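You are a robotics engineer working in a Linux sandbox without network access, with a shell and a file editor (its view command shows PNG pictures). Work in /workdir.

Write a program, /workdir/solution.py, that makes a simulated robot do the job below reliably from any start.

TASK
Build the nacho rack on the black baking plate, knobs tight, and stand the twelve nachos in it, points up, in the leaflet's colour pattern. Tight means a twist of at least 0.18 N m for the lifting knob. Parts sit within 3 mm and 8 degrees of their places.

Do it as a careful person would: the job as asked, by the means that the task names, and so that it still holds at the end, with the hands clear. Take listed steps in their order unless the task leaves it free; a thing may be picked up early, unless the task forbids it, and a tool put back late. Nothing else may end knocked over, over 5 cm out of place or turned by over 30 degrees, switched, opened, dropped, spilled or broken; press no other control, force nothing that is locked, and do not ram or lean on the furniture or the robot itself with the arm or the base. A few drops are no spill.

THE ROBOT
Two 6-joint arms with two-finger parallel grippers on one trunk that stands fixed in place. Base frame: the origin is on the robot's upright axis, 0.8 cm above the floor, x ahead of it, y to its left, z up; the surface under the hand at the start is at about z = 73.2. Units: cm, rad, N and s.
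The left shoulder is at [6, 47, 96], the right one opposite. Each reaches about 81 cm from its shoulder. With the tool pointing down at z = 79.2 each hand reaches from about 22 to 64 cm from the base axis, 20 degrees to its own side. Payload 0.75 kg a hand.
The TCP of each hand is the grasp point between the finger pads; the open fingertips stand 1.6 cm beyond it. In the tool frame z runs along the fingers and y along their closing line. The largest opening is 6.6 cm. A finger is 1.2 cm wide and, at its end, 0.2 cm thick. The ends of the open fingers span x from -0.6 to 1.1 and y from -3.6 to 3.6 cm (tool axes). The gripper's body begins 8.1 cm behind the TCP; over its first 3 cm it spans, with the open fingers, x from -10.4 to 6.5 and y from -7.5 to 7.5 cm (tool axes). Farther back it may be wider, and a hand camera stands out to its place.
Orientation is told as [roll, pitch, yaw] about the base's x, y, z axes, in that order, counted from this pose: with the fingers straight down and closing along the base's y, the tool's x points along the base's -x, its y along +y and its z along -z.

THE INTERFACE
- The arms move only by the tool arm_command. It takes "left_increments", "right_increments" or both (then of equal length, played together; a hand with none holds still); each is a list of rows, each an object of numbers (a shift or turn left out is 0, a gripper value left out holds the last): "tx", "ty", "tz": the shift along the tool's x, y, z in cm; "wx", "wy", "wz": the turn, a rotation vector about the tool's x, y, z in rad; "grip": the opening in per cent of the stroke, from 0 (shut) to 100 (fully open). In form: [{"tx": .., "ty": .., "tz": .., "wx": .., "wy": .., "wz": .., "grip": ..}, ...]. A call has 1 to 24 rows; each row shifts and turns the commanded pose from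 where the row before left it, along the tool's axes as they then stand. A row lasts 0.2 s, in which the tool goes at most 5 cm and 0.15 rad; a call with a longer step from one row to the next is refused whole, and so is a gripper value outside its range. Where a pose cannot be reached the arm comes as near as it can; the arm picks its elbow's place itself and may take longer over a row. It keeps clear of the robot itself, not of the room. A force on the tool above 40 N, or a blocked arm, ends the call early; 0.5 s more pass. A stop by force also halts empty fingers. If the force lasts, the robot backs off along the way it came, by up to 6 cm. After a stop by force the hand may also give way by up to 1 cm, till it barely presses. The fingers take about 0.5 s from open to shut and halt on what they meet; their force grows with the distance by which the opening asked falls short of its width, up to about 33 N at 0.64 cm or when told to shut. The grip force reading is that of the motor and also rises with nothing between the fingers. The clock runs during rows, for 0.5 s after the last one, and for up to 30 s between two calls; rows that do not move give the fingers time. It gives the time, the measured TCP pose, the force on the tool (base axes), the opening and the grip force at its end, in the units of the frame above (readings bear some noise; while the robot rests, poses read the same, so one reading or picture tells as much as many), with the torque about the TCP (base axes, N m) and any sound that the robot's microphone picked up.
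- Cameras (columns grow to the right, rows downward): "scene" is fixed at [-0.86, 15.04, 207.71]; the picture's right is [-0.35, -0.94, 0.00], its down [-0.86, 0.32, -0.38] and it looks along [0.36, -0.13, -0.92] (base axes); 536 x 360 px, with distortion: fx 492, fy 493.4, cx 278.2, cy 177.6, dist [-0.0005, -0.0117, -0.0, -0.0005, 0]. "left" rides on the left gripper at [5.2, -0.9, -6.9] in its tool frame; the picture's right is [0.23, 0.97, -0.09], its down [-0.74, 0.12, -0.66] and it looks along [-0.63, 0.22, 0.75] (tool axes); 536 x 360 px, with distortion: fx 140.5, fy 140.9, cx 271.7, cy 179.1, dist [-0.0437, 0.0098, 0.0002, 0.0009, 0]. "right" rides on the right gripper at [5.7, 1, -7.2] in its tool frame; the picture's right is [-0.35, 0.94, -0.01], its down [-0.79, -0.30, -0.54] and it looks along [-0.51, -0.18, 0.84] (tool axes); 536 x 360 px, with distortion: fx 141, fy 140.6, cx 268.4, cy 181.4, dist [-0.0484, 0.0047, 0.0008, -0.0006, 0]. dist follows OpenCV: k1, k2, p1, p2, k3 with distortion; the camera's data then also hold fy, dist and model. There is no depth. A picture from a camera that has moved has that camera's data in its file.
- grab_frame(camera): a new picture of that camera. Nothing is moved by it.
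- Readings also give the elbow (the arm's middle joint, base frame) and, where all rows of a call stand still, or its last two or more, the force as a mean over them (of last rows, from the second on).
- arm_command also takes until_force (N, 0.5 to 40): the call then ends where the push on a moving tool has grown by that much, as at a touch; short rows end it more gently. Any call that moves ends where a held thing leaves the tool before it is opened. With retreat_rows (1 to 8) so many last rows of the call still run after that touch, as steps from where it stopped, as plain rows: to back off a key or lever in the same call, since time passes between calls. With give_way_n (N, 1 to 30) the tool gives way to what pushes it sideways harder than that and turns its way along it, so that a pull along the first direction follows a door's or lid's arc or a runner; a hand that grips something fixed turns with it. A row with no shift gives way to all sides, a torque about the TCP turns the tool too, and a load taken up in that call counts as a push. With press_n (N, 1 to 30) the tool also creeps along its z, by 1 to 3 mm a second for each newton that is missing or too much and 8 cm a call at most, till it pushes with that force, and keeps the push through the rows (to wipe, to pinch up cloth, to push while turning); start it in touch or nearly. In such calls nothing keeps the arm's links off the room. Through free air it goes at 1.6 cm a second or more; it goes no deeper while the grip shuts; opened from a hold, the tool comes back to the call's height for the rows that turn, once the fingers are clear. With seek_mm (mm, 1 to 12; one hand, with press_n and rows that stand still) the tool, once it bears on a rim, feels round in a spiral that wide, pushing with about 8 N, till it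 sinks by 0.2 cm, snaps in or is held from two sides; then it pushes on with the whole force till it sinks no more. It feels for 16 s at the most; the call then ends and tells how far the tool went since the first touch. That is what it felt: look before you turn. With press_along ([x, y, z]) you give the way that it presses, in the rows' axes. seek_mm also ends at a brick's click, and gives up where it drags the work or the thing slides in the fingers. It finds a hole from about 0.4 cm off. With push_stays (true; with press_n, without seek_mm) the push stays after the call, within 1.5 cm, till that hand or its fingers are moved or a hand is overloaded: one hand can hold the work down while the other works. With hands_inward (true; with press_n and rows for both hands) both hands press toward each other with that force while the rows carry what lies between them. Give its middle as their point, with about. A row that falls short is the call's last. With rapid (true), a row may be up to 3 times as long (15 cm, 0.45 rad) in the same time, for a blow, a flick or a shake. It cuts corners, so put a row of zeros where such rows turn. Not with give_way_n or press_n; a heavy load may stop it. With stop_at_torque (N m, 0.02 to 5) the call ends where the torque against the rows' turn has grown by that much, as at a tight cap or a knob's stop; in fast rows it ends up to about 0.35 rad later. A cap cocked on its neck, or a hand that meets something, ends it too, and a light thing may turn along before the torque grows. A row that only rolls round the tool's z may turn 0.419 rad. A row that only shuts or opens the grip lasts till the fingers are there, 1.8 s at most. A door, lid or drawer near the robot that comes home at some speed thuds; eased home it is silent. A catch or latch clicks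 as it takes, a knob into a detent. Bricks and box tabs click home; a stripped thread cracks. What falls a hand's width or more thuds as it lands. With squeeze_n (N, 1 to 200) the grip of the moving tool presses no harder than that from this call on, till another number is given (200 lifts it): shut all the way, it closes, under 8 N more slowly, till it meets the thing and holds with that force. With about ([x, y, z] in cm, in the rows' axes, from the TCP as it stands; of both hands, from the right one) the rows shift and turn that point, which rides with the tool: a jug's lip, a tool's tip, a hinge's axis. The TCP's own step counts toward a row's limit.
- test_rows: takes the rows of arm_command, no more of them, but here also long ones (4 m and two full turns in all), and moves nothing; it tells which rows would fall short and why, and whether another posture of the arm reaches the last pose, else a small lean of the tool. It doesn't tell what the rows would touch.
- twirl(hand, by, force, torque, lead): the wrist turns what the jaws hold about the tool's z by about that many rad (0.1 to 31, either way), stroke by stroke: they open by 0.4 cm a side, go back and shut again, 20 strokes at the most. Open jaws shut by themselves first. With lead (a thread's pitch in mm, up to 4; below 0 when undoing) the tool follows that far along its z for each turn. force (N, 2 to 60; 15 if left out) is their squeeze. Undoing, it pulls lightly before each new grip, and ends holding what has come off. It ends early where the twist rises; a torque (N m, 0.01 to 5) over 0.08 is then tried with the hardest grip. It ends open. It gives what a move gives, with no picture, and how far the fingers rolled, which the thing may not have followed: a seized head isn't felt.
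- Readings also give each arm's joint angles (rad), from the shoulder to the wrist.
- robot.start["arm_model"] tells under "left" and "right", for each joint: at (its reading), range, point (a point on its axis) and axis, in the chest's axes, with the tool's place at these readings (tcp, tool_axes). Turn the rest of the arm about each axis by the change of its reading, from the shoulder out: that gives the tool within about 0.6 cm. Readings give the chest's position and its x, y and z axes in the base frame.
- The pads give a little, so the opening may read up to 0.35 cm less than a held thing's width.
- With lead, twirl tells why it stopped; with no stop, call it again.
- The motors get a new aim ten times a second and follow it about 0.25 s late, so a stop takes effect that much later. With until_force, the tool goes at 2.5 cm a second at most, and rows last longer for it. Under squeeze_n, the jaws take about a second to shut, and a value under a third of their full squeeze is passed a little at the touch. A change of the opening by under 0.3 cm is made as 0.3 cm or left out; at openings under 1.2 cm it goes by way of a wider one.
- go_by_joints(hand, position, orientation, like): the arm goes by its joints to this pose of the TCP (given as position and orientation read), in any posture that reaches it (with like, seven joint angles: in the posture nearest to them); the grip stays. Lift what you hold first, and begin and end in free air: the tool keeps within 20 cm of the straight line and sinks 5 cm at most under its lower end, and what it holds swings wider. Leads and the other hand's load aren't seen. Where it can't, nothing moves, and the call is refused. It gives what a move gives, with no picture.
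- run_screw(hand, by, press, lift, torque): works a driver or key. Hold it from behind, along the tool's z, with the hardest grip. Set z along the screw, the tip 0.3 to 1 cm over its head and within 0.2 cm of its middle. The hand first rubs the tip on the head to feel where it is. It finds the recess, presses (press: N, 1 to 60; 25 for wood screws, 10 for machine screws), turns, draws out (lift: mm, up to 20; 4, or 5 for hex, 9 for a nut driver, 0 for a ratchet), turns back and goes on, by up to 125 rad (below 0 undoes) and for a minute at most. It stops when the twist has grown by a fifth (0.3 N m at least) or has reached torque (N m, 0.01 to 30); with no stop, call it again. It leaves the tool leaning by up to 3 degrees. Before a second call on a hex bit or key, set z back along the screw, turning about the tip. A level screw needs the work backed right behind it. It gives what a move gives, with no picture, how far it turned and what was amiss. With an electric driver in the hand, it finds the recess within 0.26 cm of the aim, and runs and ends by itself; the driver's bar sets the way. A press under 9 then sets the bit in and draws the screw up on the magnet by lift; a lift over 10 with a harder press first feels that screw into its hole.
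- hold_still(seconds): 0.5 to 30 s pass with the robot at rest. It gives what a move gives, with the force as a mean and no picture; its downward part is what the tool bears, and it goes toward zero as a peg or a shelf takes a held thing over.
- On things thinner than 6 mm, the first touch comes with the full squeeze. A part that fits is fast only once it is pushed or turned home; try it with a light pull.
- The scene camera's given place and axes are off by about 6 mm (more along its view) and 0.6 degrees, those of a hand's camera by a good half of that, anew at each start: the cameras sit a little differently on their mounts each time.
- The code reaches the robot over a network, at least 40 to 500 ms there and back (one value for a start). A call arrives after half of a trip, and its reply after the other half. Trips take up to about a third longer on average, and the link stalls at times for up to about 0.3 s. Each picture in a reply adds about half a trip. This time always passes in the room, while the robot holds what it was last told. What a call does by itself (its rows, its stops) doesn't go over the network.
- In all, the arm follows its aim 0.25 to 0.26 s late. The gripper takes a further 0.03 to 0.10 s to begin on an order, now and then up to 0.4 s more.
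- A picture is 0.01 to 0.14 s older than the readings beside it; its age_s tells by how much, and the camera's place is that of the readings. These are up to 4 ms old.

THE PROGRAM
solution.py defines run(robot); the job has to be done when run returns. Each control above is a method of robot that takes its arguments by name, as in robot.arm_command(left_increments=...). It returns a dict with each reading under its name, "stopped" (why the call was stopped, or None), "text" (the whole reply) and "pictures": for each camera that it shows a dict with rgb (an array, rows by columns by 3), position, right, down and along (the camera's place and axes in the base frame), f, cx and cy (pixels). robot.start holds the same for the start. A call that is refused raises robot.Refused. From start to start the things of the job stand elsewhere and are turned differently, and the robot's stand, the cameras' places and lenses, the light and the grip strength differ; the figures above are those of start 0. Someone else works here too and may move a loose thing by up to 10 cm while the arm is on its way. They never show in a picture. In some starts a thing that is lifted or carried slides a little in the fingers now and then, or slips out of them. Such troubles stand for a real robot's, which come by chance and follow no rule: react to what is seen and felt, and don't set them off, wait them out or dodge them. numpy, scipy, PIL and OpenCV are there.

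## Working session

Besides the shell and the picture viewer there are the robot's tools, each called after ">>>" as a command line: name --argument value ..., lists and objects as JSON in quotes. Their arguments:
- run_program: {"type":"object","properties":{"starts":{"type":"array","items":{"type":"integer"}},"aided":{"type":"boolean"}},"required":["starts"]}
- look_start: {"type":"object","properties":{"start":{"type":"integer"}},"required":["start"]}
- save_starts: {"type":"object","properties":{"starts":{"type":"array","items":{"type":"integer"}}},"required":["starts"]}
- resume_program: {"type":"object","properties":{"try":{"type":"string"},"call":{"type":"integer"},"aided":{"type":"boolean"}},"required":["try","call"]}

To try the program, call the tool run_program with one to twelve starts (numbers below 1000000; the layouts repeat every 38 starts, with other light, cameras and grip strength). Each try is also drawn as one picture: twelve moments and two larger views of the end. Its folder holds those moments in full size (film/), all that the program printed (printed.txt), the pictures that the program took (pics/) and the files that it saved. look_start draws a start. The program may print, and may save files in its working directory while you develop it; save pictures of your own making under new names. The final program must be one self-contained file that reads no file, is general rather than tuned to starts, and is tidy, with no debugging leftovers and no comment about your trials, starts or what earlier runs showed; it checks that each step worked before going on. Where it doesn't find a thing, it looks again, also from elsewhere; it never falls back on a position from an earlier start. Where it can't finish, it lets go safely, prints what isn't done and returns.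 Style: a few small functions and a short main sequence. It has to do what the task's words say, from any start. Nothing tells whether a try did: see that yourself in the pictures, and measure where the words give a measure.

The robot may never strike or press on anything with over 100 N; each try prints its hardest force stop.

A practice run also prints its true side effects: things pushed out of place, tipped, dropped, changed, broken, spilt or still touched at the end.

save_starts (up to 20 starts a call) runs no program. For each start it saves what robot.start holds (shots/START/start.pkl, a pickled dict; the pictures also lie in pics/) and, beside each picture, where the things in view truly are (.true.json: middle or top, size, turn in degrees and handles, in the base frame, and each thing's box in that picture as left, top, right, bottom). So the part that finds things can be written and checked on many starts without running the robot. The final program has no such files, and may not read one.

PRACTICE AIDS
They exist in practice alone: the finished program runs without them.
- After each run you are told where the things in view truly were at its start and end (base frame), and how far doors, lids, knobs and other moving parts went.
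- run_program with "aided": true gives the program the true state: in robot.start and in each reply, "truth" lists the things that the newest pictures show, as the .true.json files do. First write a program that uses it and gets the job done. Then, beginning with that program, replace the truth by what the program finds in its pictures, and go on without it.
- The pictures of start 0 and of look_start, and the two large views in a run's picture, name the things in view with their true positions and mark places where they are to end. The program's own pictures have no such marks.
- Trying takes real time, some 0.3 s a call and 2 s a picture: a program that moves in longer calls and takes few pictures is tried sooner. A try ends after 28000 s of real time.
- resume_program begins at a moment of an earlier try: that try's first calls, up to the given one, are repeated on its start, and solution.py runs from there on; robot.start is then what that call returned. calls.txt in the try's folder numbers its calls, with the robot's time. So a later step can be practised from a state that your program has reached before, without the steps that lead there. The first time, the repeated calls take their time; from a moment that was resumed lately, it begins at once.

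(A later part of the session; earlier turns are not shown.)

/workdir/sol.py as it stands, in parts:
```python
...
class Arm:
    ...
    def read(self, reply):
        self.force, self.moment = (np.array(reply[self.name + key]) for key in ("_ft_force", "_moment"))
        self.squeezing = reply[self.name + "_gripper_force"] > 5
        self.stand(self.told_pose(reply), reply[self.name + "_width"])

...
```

View /workdir/v/t0.png

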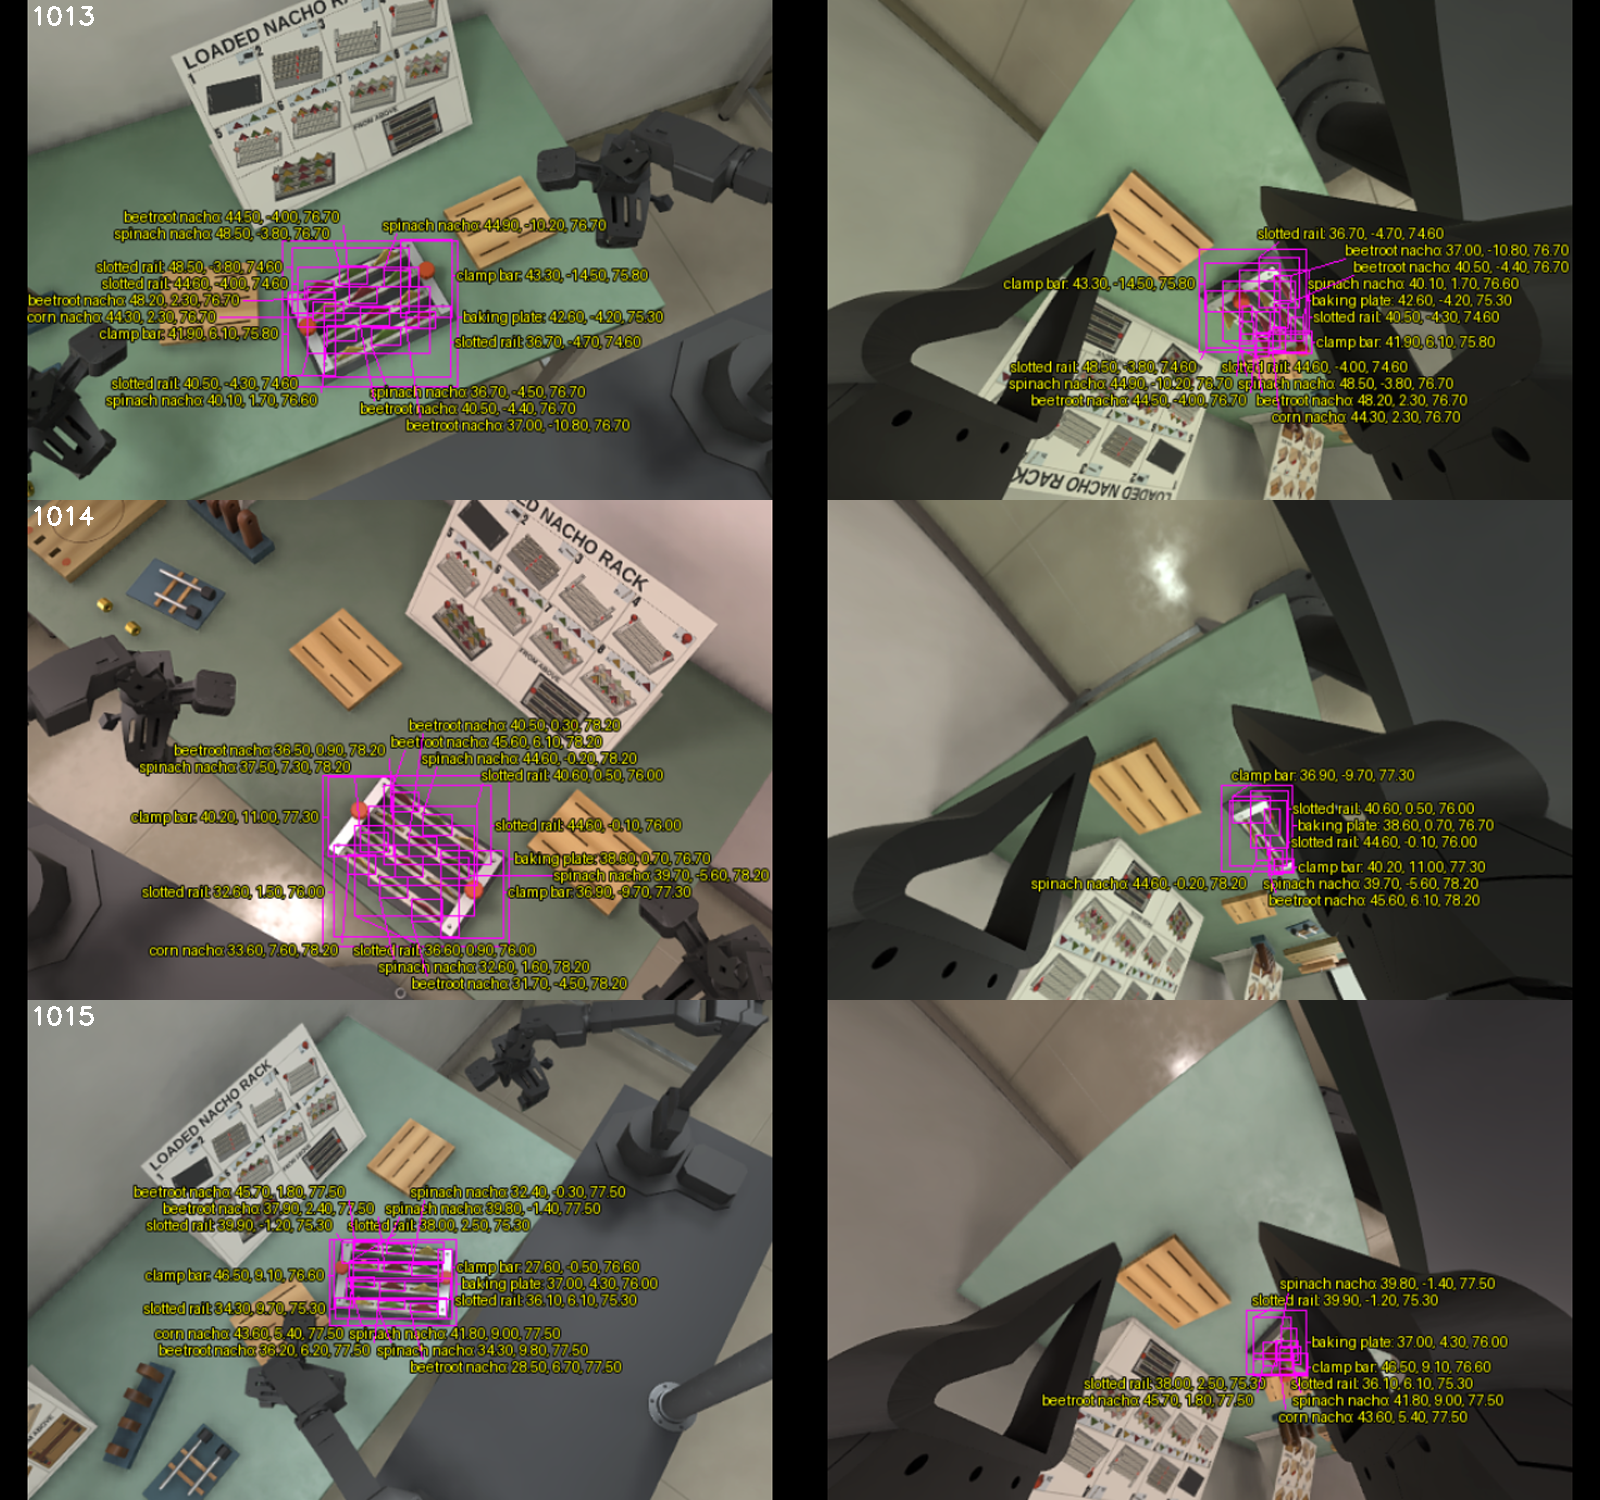

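View /workdir/v/t1.png

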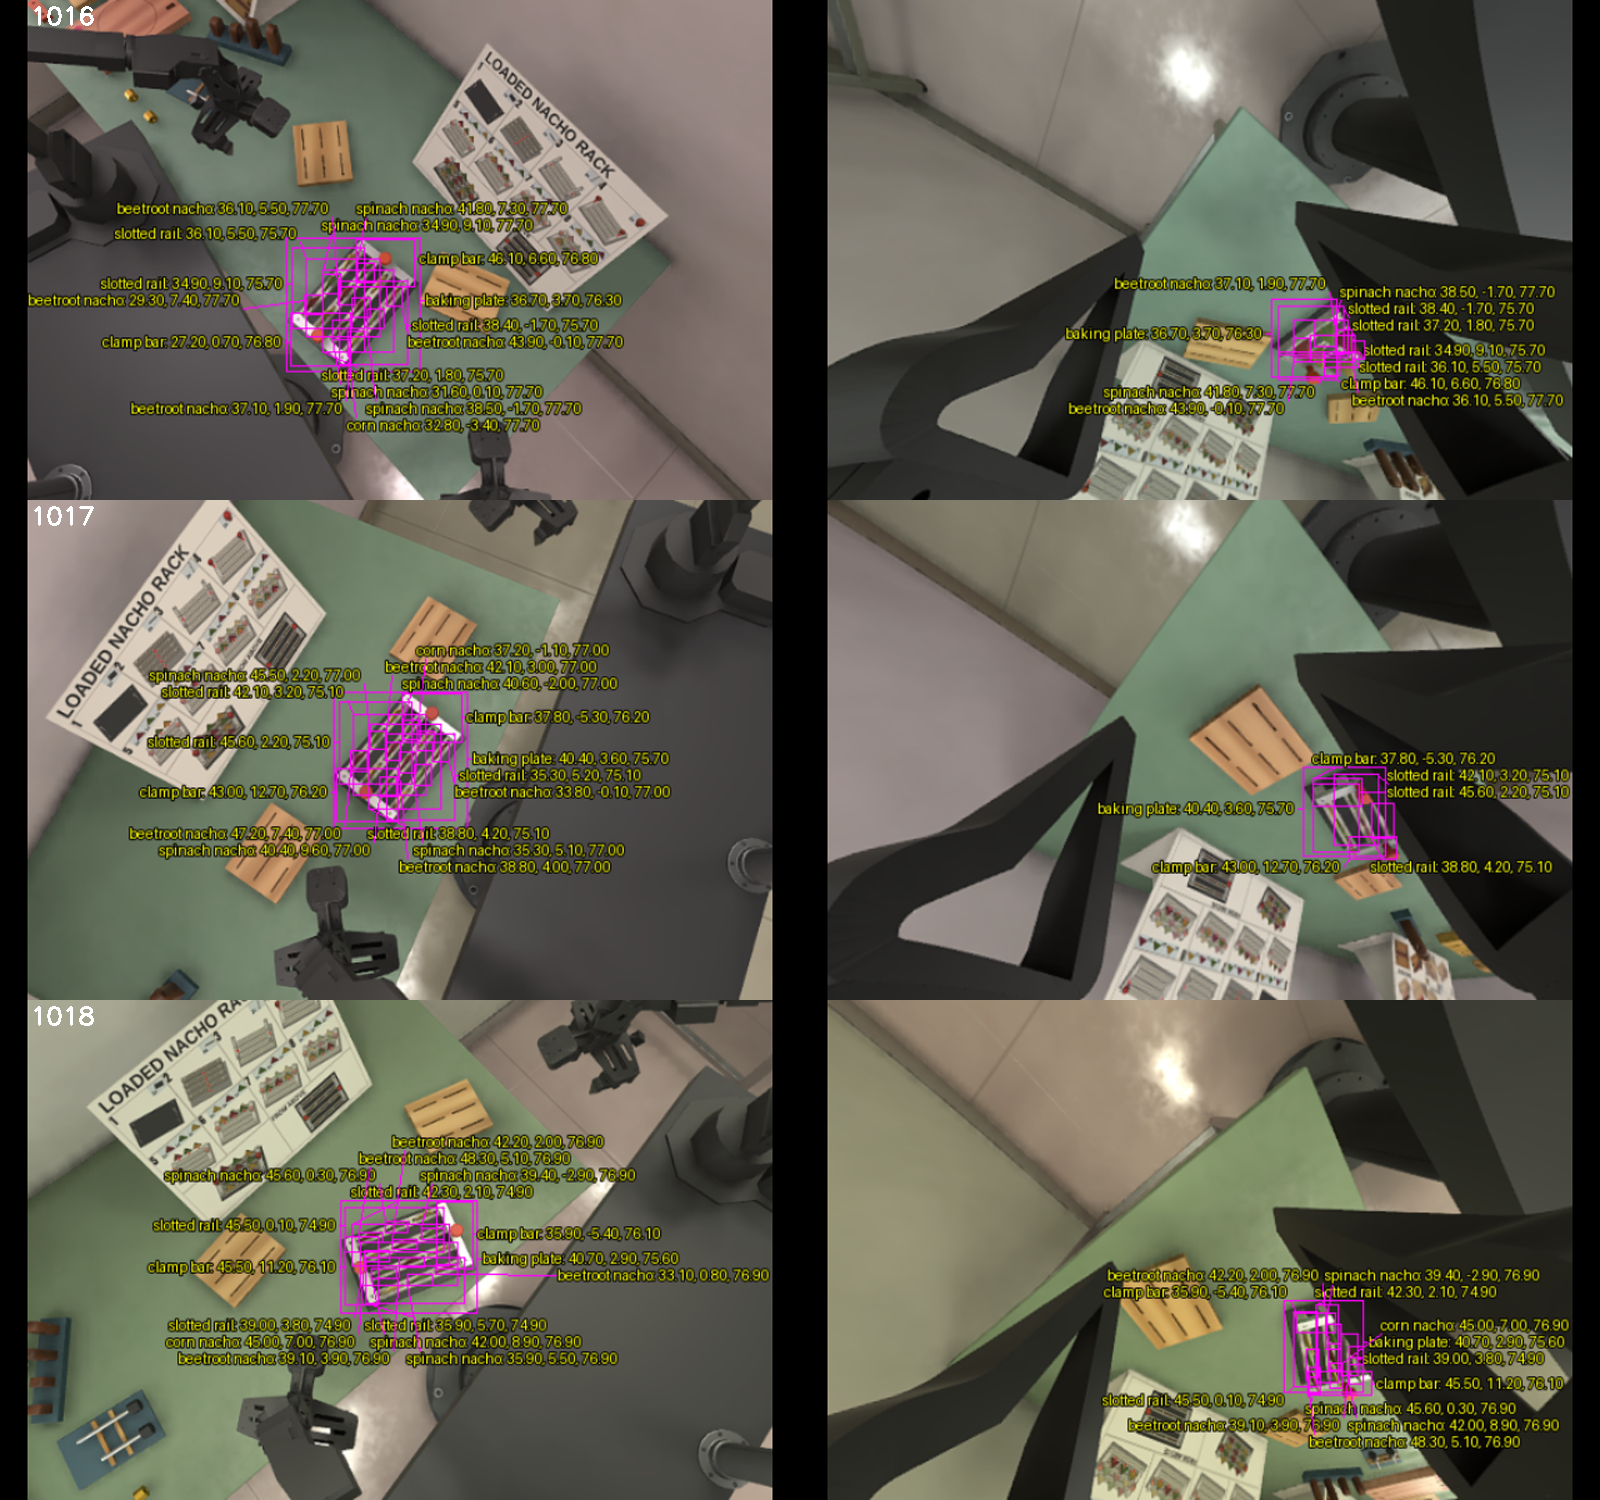

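View /workdir/v/t2.png

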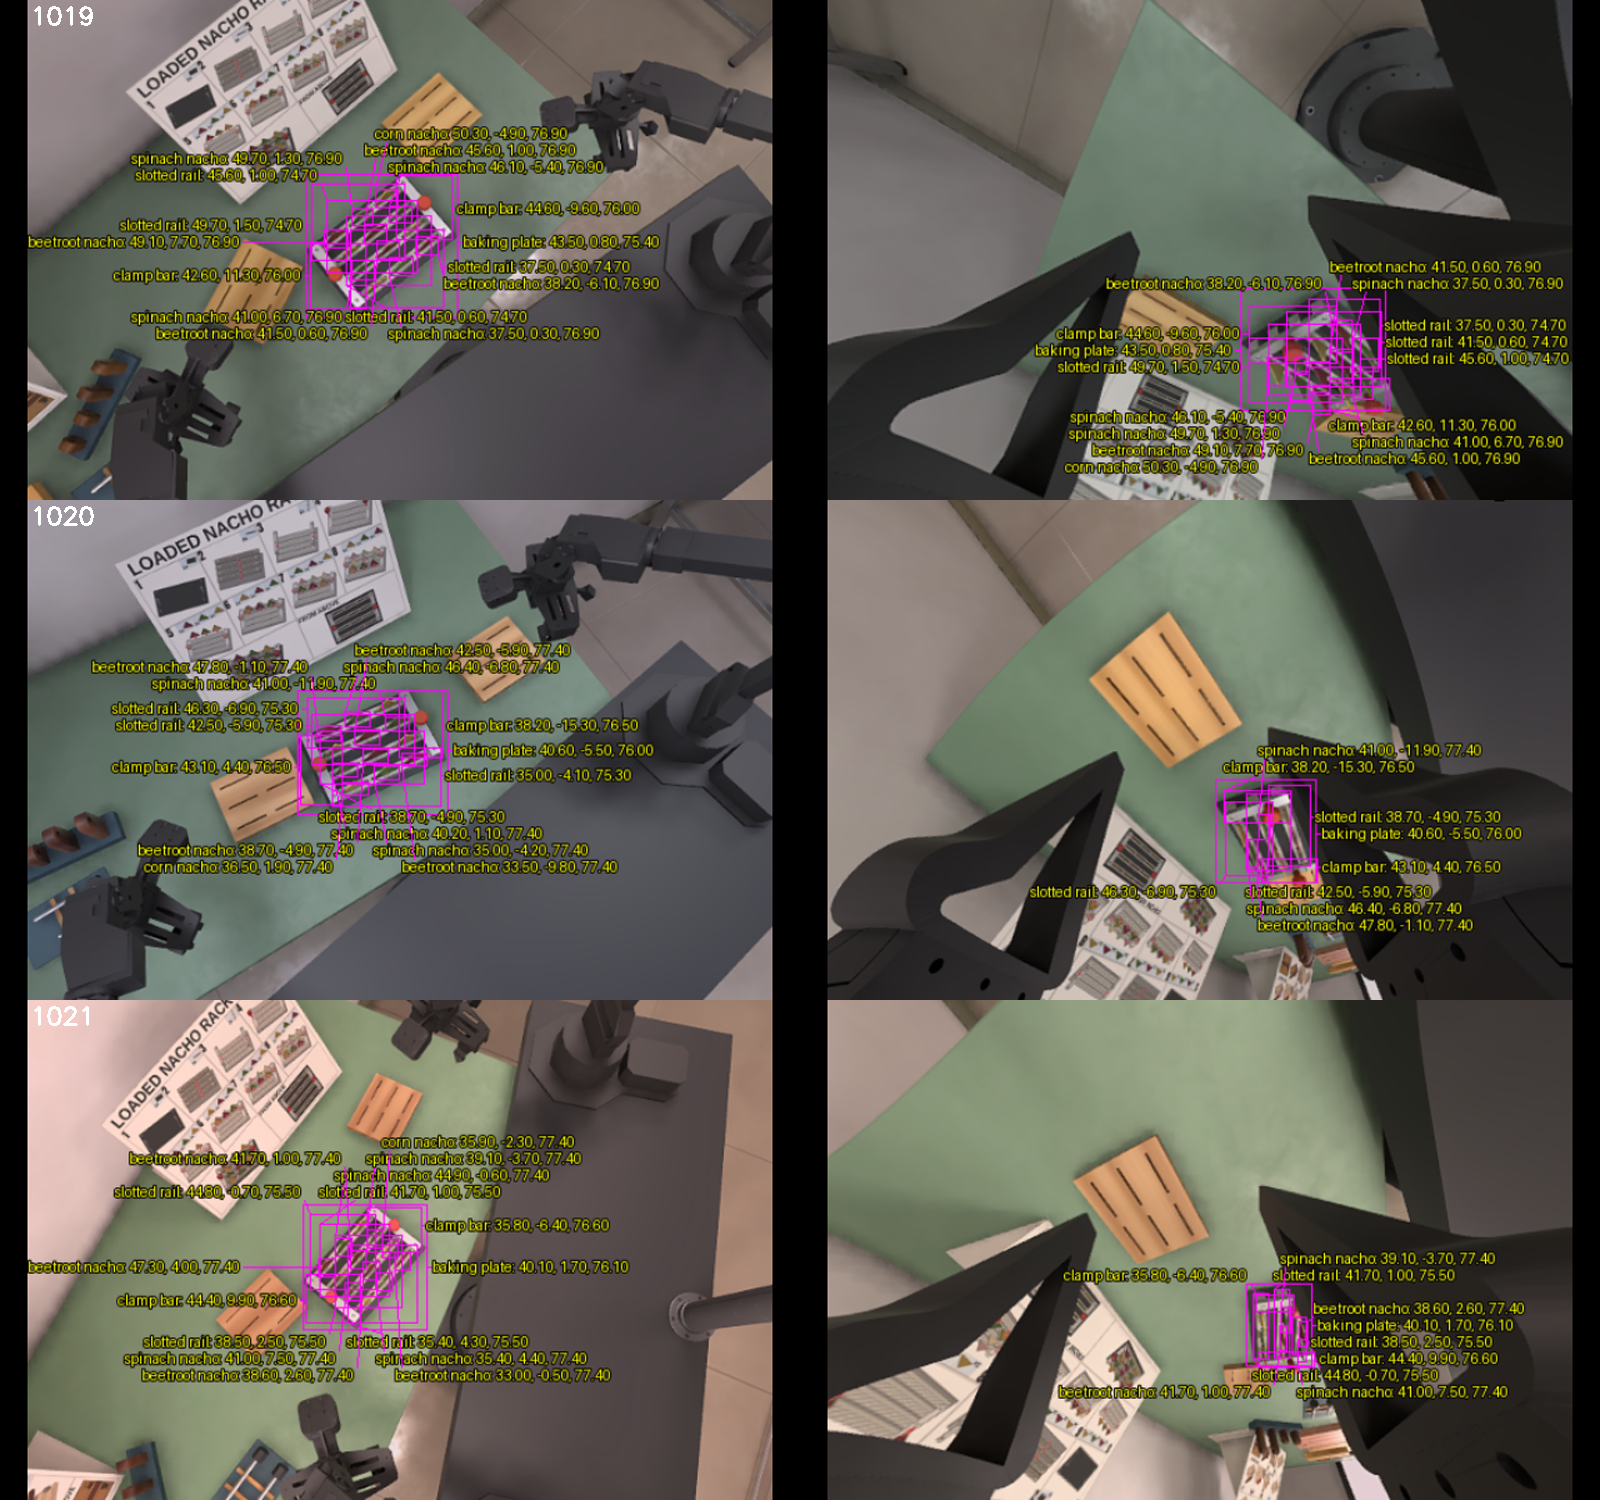

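View /workdir/v/t3.png

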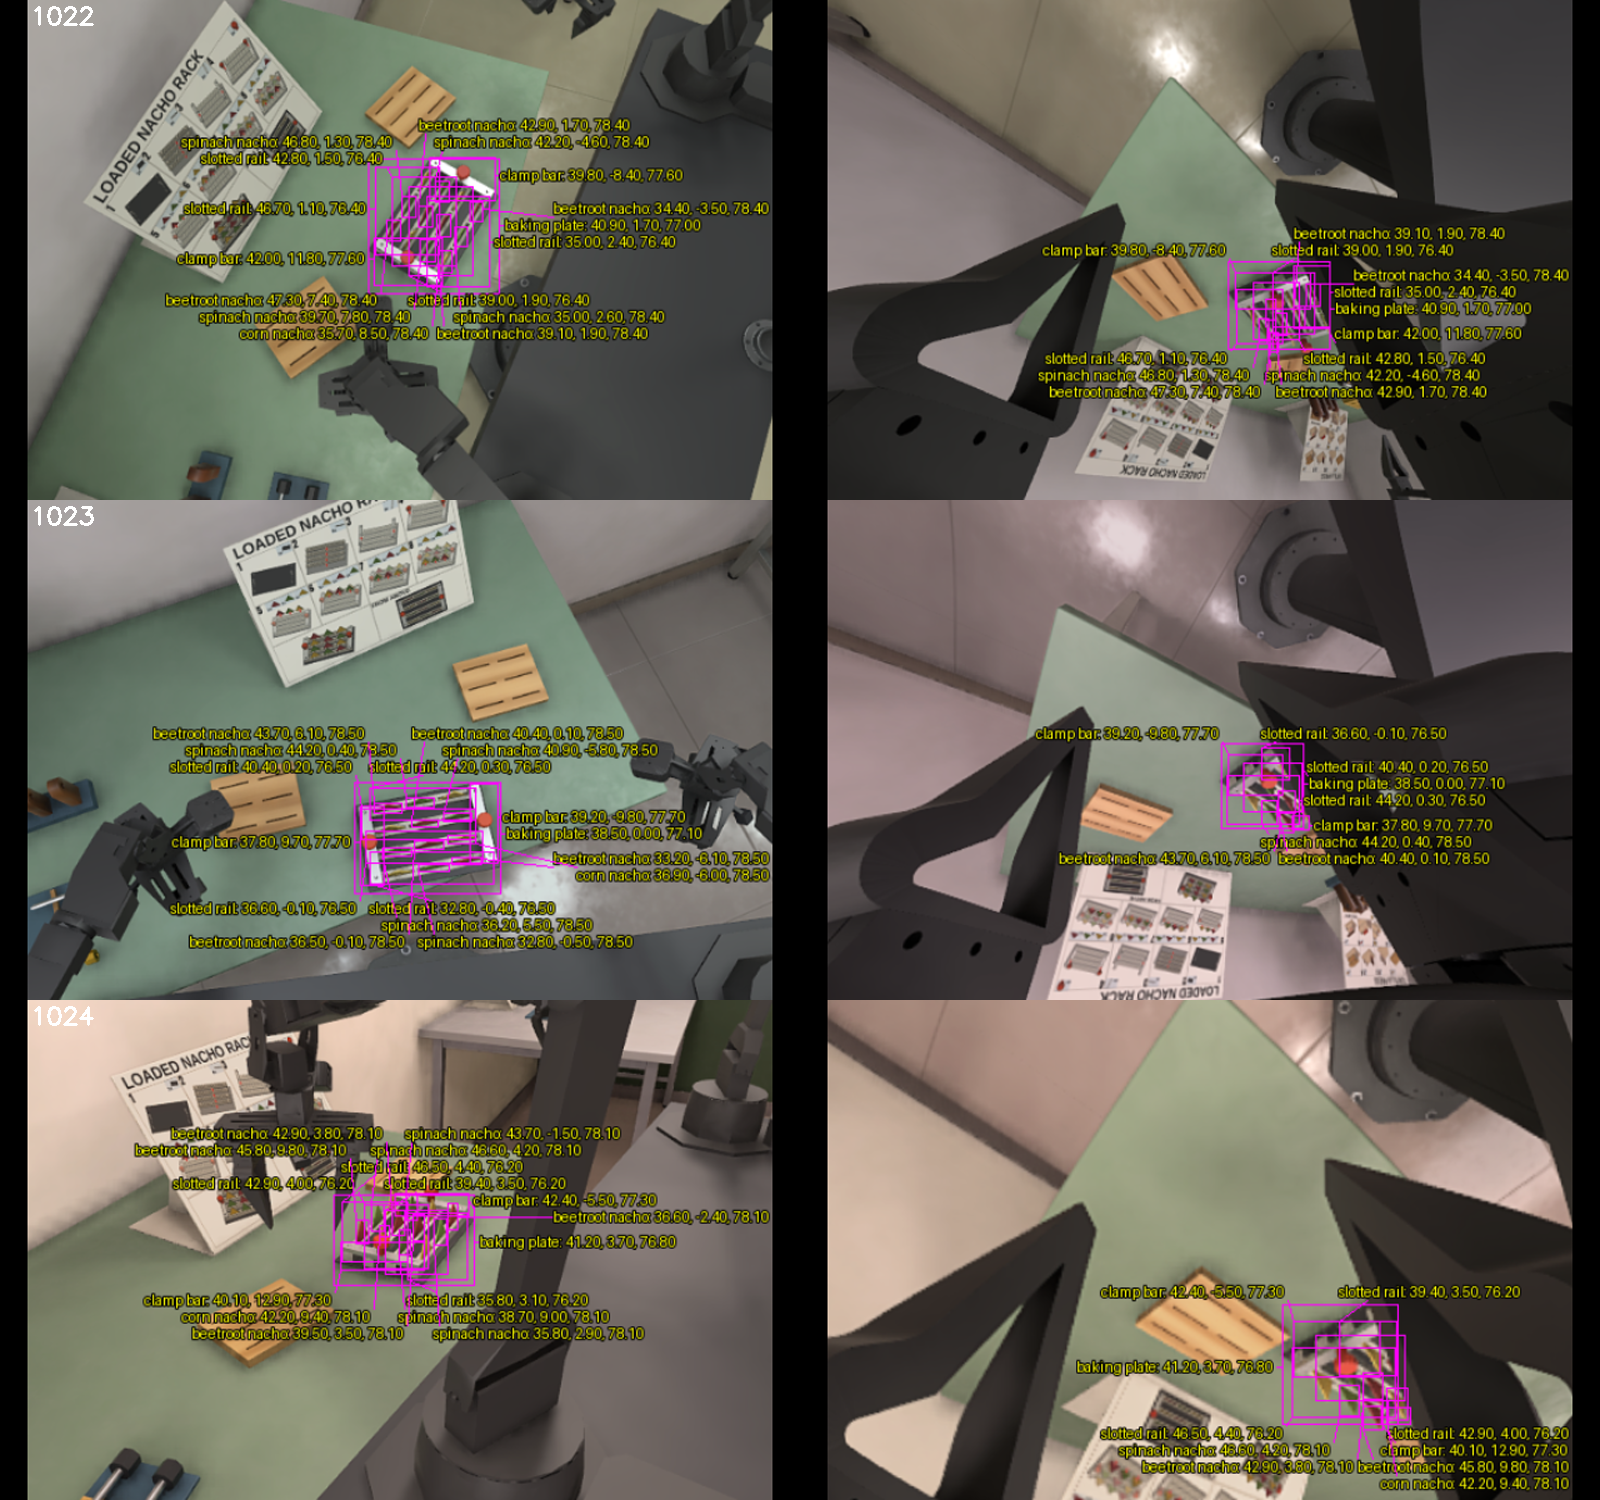

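```bash
cd /workdir && cat > exp/m046.py <<'E'
import numpy as np
D={
1013:("41.9 6.1 43.3 -14.5","48.5 -3.8 44.6 -4 40.5 -4.3 36.7 -4.7","R 44.5 -4 G 48.5 -3.8 G 44.9 -10.2 R 48.2 2.3 Y 44.3 2.3 G 40.1 1.7 G 36.7 -4.5 R 40.5 -4.4 R 37 -10.8"),
1014:("40.2 11 36.9 -9.7","44.6 -.1 40.6 .5 36.6 .9 32.6 1.5","R 40.5 .3 R 45.6 6.1 G 44.6 -.2 R 36.5 .9 G 37.5 7.3 G 39.7 -5.6 Y 33.6 7.6 G 32.6 1.6 R 31.7 -4.5"),
1015:("46.5 9.1 27.6 -.5","39.9 -1.2 38 2.5 36.1 6.1 34.3 9.7","R 45.7 1.8 G 32.4 -.3 R 37.9 2.4 G 39.8 -1.4 Y 43.6 5.4 G 41.8 9 R 36.2 6.2 G 34.3 9.8 R 28.5 6.7"),
1016:("46.1 6.6 27.2 .7","38.4 -1.7 37.2 1.8 36.1 5.5 34.9 9.1","R 36.1 5.5 G 41.8 7.3 G 34.9 9.1 R 29.3 7.4 R 43.9 -.1 G 31.6 .1 R 37.1 1.9 G 38.5 -1.7 Y 32.8 -3.4"),
1017:("43 12.7 37.8 -5.3","45.6 2.2 42.1 3.2 38.8 4.2 35.3 5.2","Y 37.2 -1.1 R 42.1 3 G 40.6 -2 G 45.5 2.2 R 33.8 -.1 R 47.2 7.4 G 40.4 9.6 G 35.3 5.1 R 38.8 4"),
1018:("45.5 11.2 35.9 -5.4","45.5 .1 42.3 2.1 39 3.8 35.9 5.7","R 42.2 2 R 48.3 5.1 G 45.6 .3 G 39.4 -2.9 R 33.1 .8 Y 45 7 G 42 8.9 R 39.1 3.9 G 35.9 5.5"),
1019:("42.6 11.3 44.6 -9.6","49.7 1.5 45.6 1 41.5 .6 37.5 .3","Y 50.3 -4.9 R 45.6 1 G 46.1 -5.4 G 49.7 1.3 R 49.1 7.7 R 38.2 -6.1 G 41 6.7 R 41.5 .6 G 37.5 .3"),
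1020:("43.1 4.4 38.2 -15.3","46.3 -6.9 42.5 -5.9 38.7 -4.9 35 -4.1","R 42.5 -5.9 R 47.8 -1.1 G 46.4 -6.8 G 41 -11.9 G 40.2 1.1 R 38.7 -4.9 G 35 -4.2 Y 36.5 1.9 R 33.5 -9.8"),
1021:("44.4 9.9 35.8 -6.4","44.8 -.7 41.7 1 38.5 2.5 35.4 4.3","Y 35.9 -2.3 R 41.7 1 G 39.1 -3.7 G 44.9 -.6 R 47.3 4 G 41 7.5 G 35.4 4.4 R 38.6 2.6 R 33 -.5"),
1022:("42 11.8 39.8 -8.4","46.7 1.1 42.8 1.5 39 1.9 35 2.4","R 42.9 1.7 G 46.8 1.3 G 42.2 -4.6 R 34.4 -3.5 R 47.3 7.4 G 39.7 7.8 G 35 2.6 Y 35.7 8.5 R 39.1 1.9"),
1023:("37.8 9.7 39.2 -9.8","44.2 .3 40.4 .2 36.6 -.1 32.8 -.4","R 43.7 6.1 R 40.4 .1 G 44.2 .4 G 40.9 -5.8 R 33.2 -6.1 Y 36.9 -6 G 36.2 5.5 R 36.5 -.1 G 32.8 -.5"),
1024:("40.1 12.9 42.4 -5.5","46.5 4.4 42.9 4 39.4 3.5 35.8 3.1","R 42.9 3.8 G 43.7 -1.5 R 45.8 9.8 G 46.6 4.2 R 36.6 -2.4 Y 42.2 9.4 G 38.7 9 R 39.5 3.5 G 35.8 2.9")}
PAT='RGYYRGGRYYGR'
for s,(b,r,n) in D.items():
    b=np.array(b.split(),float).reshape(2,2); r=np.array(r.split(),float).reshape(4,2); n=np.array(n.split()).reshape(-1,3)
    c=b.mean(0); u=b[1]-b[0]; k=np.linalg.norm(u)/19.6; u/=np.linalg.norm(u); R=np.c_[u,[-u[1],u[0]]]
    er=(r-c)@R-np.c_[np.zeros(4),[5.7,1.9,-1.9,-5.7]]*k
    X=(n[:,1:].astype(float)-c)@R; j=np.round(X[:,0]/5.9/k).astype(int); i=np.round((5.7-X[:,1]/k)/3.8).astype(int)
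    e=X-np.c_[j*5.9,5.7-3.8*i]*k
    print(s,'scale %.2f rails %.1f mm nachos %.1f mm colours %d/9'%(k,10*np.linalg.norm(er,axis=1).max(),10*np.linalg.norm(e,axis=1).max(),sum(PAT[3*a+b+1]==q for a,b,q in zip(i,j,n[:,0]))))
E
grep -n "^END\|END,\|COLUMNS.*=" src/b_shapes.py | head -4; python exp/m046.py; python mont.py v/a.png 3 1.0 $(for s in 1015 1016; do ls runs/046_start$s/film/* | sed -n '2p;7p;12p'; done)
```

```text
3:END_FOR_END = turns(2, 2)
76:    def __init__(self, name, bodies, edges=(), tint=(0, 0, 0), alike=END_FOR_END, scales=True):
93:END, ROWS, COLUMNS = 9.9, (5.7, 1.9, -1.9, -5.7), (-5.9, 0.0, 5.9)
102:             for x in (-END, END) for y, top in ((ROWS[0], LONG_PIN_TOP), (0, STUD_TOP), (ROWS[3], LONG_PIN_TOP))]
1013 scale 1.05 rails 1.3 mm nachos 2.1 mm colours 9/9
1014 scale 1.07 rails 2.1 mm nachos 3.3 mm colours 9/9
1015 scale 1.08 rails 1.1 mm nachos 2.2 mm colours 9/9
1016 scale 1.01 rails 1.5 mm nachos 2.5 mm colours 9/9
1017 scale 0.96 rails 1.4 mm nachos 2.5 mm colours 9/9
1018 scale 0.98 rails 1.3 mm nachos 2.1 mm colours 9/9
1019 scale 1.07 rails 0.9 mm nachos 2.5 mm colours 9/9
1020 scale 1.04 rails 1.1 mm nachos 1.9 mm colours 9/9
1021 scale 0.94 rails 0.9 mm nachos 2.9 mm colours 9/9
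1022 scale 1.04 rails 0.8 mm nachos 2.9 mm colours 9/9
1023 scale 1.00 rails 1.1 mm nachos 2.3 mm colours 9/9
1024 scale 0.95 rails 1.5 mm nachos 1.8 mm colours 9/9
```

View /workdir/v/a.png

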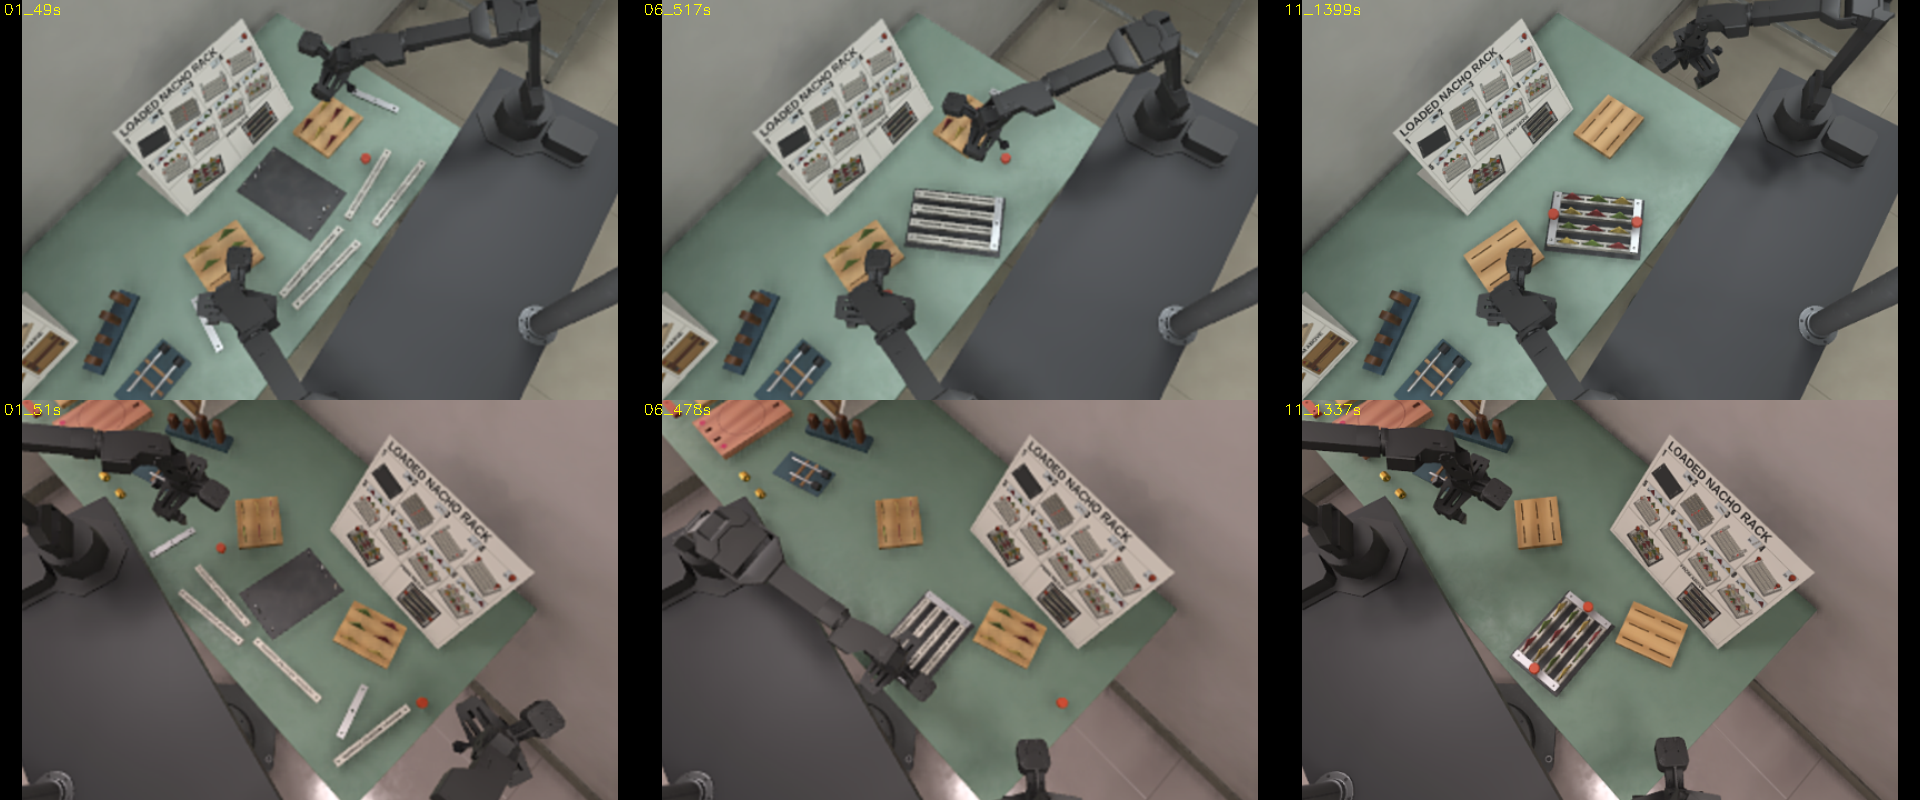

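```bash
cd /workdir && python - <<'E'
import numpy as np
src=open('exp/m046.py').read().split("for s,(b,r,n)")[0]; exec(src)
P={1013:(42.6,-4.2),1014:(38.6,.7),1015:(37,4.3),1016:(36.7,3.7),1017:(40.4,3.6),1018:(40.7,2.9),1019:(43.5,.8),1020:(40.6,-5.5),1021:(40.1,1.7),1022:(40.9,1.7),1023:(38.5,0),1024:(41.2,3.7)}
cz=lambda a:np.array(a,float).reshape(-1,2)@[1,1j]
M=np.array([0,-9.9,9.9,5.7j,1.9j,-1.9j,-5.7j]); A=[]
for s,(b,r,n) in D.items():
    Z=np.r_[cz(P[s]),cz(b.split()),cz(r.split())]; c=Z.mean(); a=np.vdot(M,Z-c)/np.vdot(M,M)
    n=np.array(n.split()).reshape(-1,3); X=(cz(n[:,1:])-c)/a
    G=np.round(X.real/5.9)*5.9+1j*(5.7-3.8*np.round((5.7-X.imag)/3.8)); e=(X-G)*abs(a)*10; A+=list(e)
    print(s,'rails/bars %.1f mm, nachos %.1f mm (along %.1f, across %.1f)'%(10*abs(Z-c-a*M).max(),abs(e).max(),abs(e.real).max(),abs(e.imag).max()))
A=np.array(A); print(np.percentile(abs(A),[50,90,99]),A.real.std(),A.imag.std())
E
sed -n 90,135p src/b_shapes.py
```

```text
1013 rails/bars 1.2 mm, nachos 2.8 mm (along 2.1, across 1.8)
1014 rails/bars 1.3 mm, nachos 2.0 mm (along 2.0, across 0.9)
1015 rails/bars 0.8 mm, nachos 2.5 mm (along 2.5, across 2.0)
1016 rails/bars 0.7 mm, nachos 1.5 mm (along 1.5, across 1.1)
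1017 rails/bars 1.0 mm, nachos 2.1 mm (along 1.9, across 1.4)
1018 rails/bars 1.1 mm, nachos 2.0 mm (along 1.9, across 1.5)
1019 rails/bars 1.2 mm, nachos 2.1 mm (along 2.0, across 1.0)
1020 rails/bars 1.0 mm, nachos 2.2 mm (along 2.1, across 0.9)
1021 rails/bars 0.9 mm, nachos 2.3 mm (along 2.0, across 1.1)
1022 rails/bars 0.8 mm, nachos 3.0 mm (along 2.9, across 1.6)
1023 rails/bars 1.0 mm, nachos 1.9 mm (along 1.9, across 1.3)
1024 rails/bars 0.8 mm, nachos 2.2 mm (along 2.0, across 1.0)
[1.21287594 2.08649257 2.78973904] 1.1913691428109552 0.7406165396677542
        return np.min([(points @ planes[:, :3].T + planes[:, 3]).max(-1) for planes in self.planes], axis=0)


END, ROWS, COLUMNS = 9.9, (5.7, 1.9, -1.9, -5.7), (-5.9, 0.0, 5.9)
PLATE_TOP, RAIL_TOP, BAR_TOP, KNOB_TOP, NACHO_TOP, NACHO_MIDDLE = 0.7, 1.6, 0.8, 2.8, 4.4, 1.52
SHORT_PIN_TOP, LONG_PIN_TOP, STUD_TOP, SLOT_DEPTH = 1.75, 3.0, 4.3, 0.9
BOARD_SLOTS = [shift(x, y, 0.5) for x, y in grid((-3.6, 3.6), (-4, 0, 4))]


def plate_shape():
    body = np.vstack([box(11.5, 7.8, 0.32, 0.62), box(11.3, 7.6, 0.03, 0.73)])
    posts = [box(0.3, 0.3, PLATE_TOP, top) + (x, y, 0)
             for x in (-END, END) for y, top in ((ROWS[0], LONG_PIN_TOP), (0, STUD_TOP), (ROWS[3], LONG_PIN_TOP))]
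    return Shape("plate", [body] + posts, outline(body, 3, 0.6), (0.6, -1.6, 0.5))


def strip_shape(name, half, top, holes, slots, tint):
    rolls = [shift(z=top / 2) @ roll @ shift(z=-top / 2) for roll in turns(0, 4)]
    side, bottom = rim(oblong(0, 0, half, top / 2, top / 2 + 0.9), 0.6, 0.6), rim(oblong(0, 0, half, 0.9, top), 0.6, 0.6)
    bottom += [row for x, radius in holes for row in rim(circle(x, radius, top)[::-1], radius, 1)]
    upper = bottom + [row for x in slots for row in rim(oblong(x, 0, 2.7, 0.31, top)[::-1], 0.3, 0.9)]
    edges = np.vstack([moved_edges(roll, face) for roll, face in zip(rolls, (upper, side, bottom, side))])
    alike = [end @ roll for end in END_FOR_END for roll in (rolls[:1] if slots else rolls[::2])]
    return Shape(name, [box(half, 0.9, 0, top)], edges, tint, alike)


def knob_shape():
    head = np.vstack([circle(0, radius, z, 16) for radius, z in ((1.26, 1.6), (1.26, 2.62), (1.08, KNOB_TOP))])
    stem = np.vstack([circle(0, 0.645, z, 12) for z in (0, 1.6)])
    return Shape("knob", [head, stem], outline(head, 1, 0.3) + outline(stem, 1, 0.3), (0.45, -1, 0), turns(2, 12))


def board_shape():
    body = box(7.5, 6, 0, 1.5)
    return Shape("board", [body], rim(oblong(0, 0, 7.5, 6, 1.5), 2, 0.6), (1, -0.4, -0.3))


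def nacho_shape(name, colour):
    body = np.vstack([box(half, 0.11, z, z) for half, z in ((2.43, 0), (2.53, 0.17), (0.1, NACHO_TOP))])[::2]
    alike = [shift(z=NACHO_MIDDLE) @ spin @ end @ shift(z=-NACHO_MIDDLE) for spin in turns(1, 3) for end in END_FOR_END]
    return Shape(name, [body], outline(body, 1, 0.2), colour, alike)


def finger_shape(side):
    tip, middle, knuckle, root = (grid(x, side * np.array(y), [z]) for x, y, z in (
        ((-0.15, 0.83), (0, 0.17), 1.53), ((-1.24, 1.44), (0.3, 1.52), -1.5),
```

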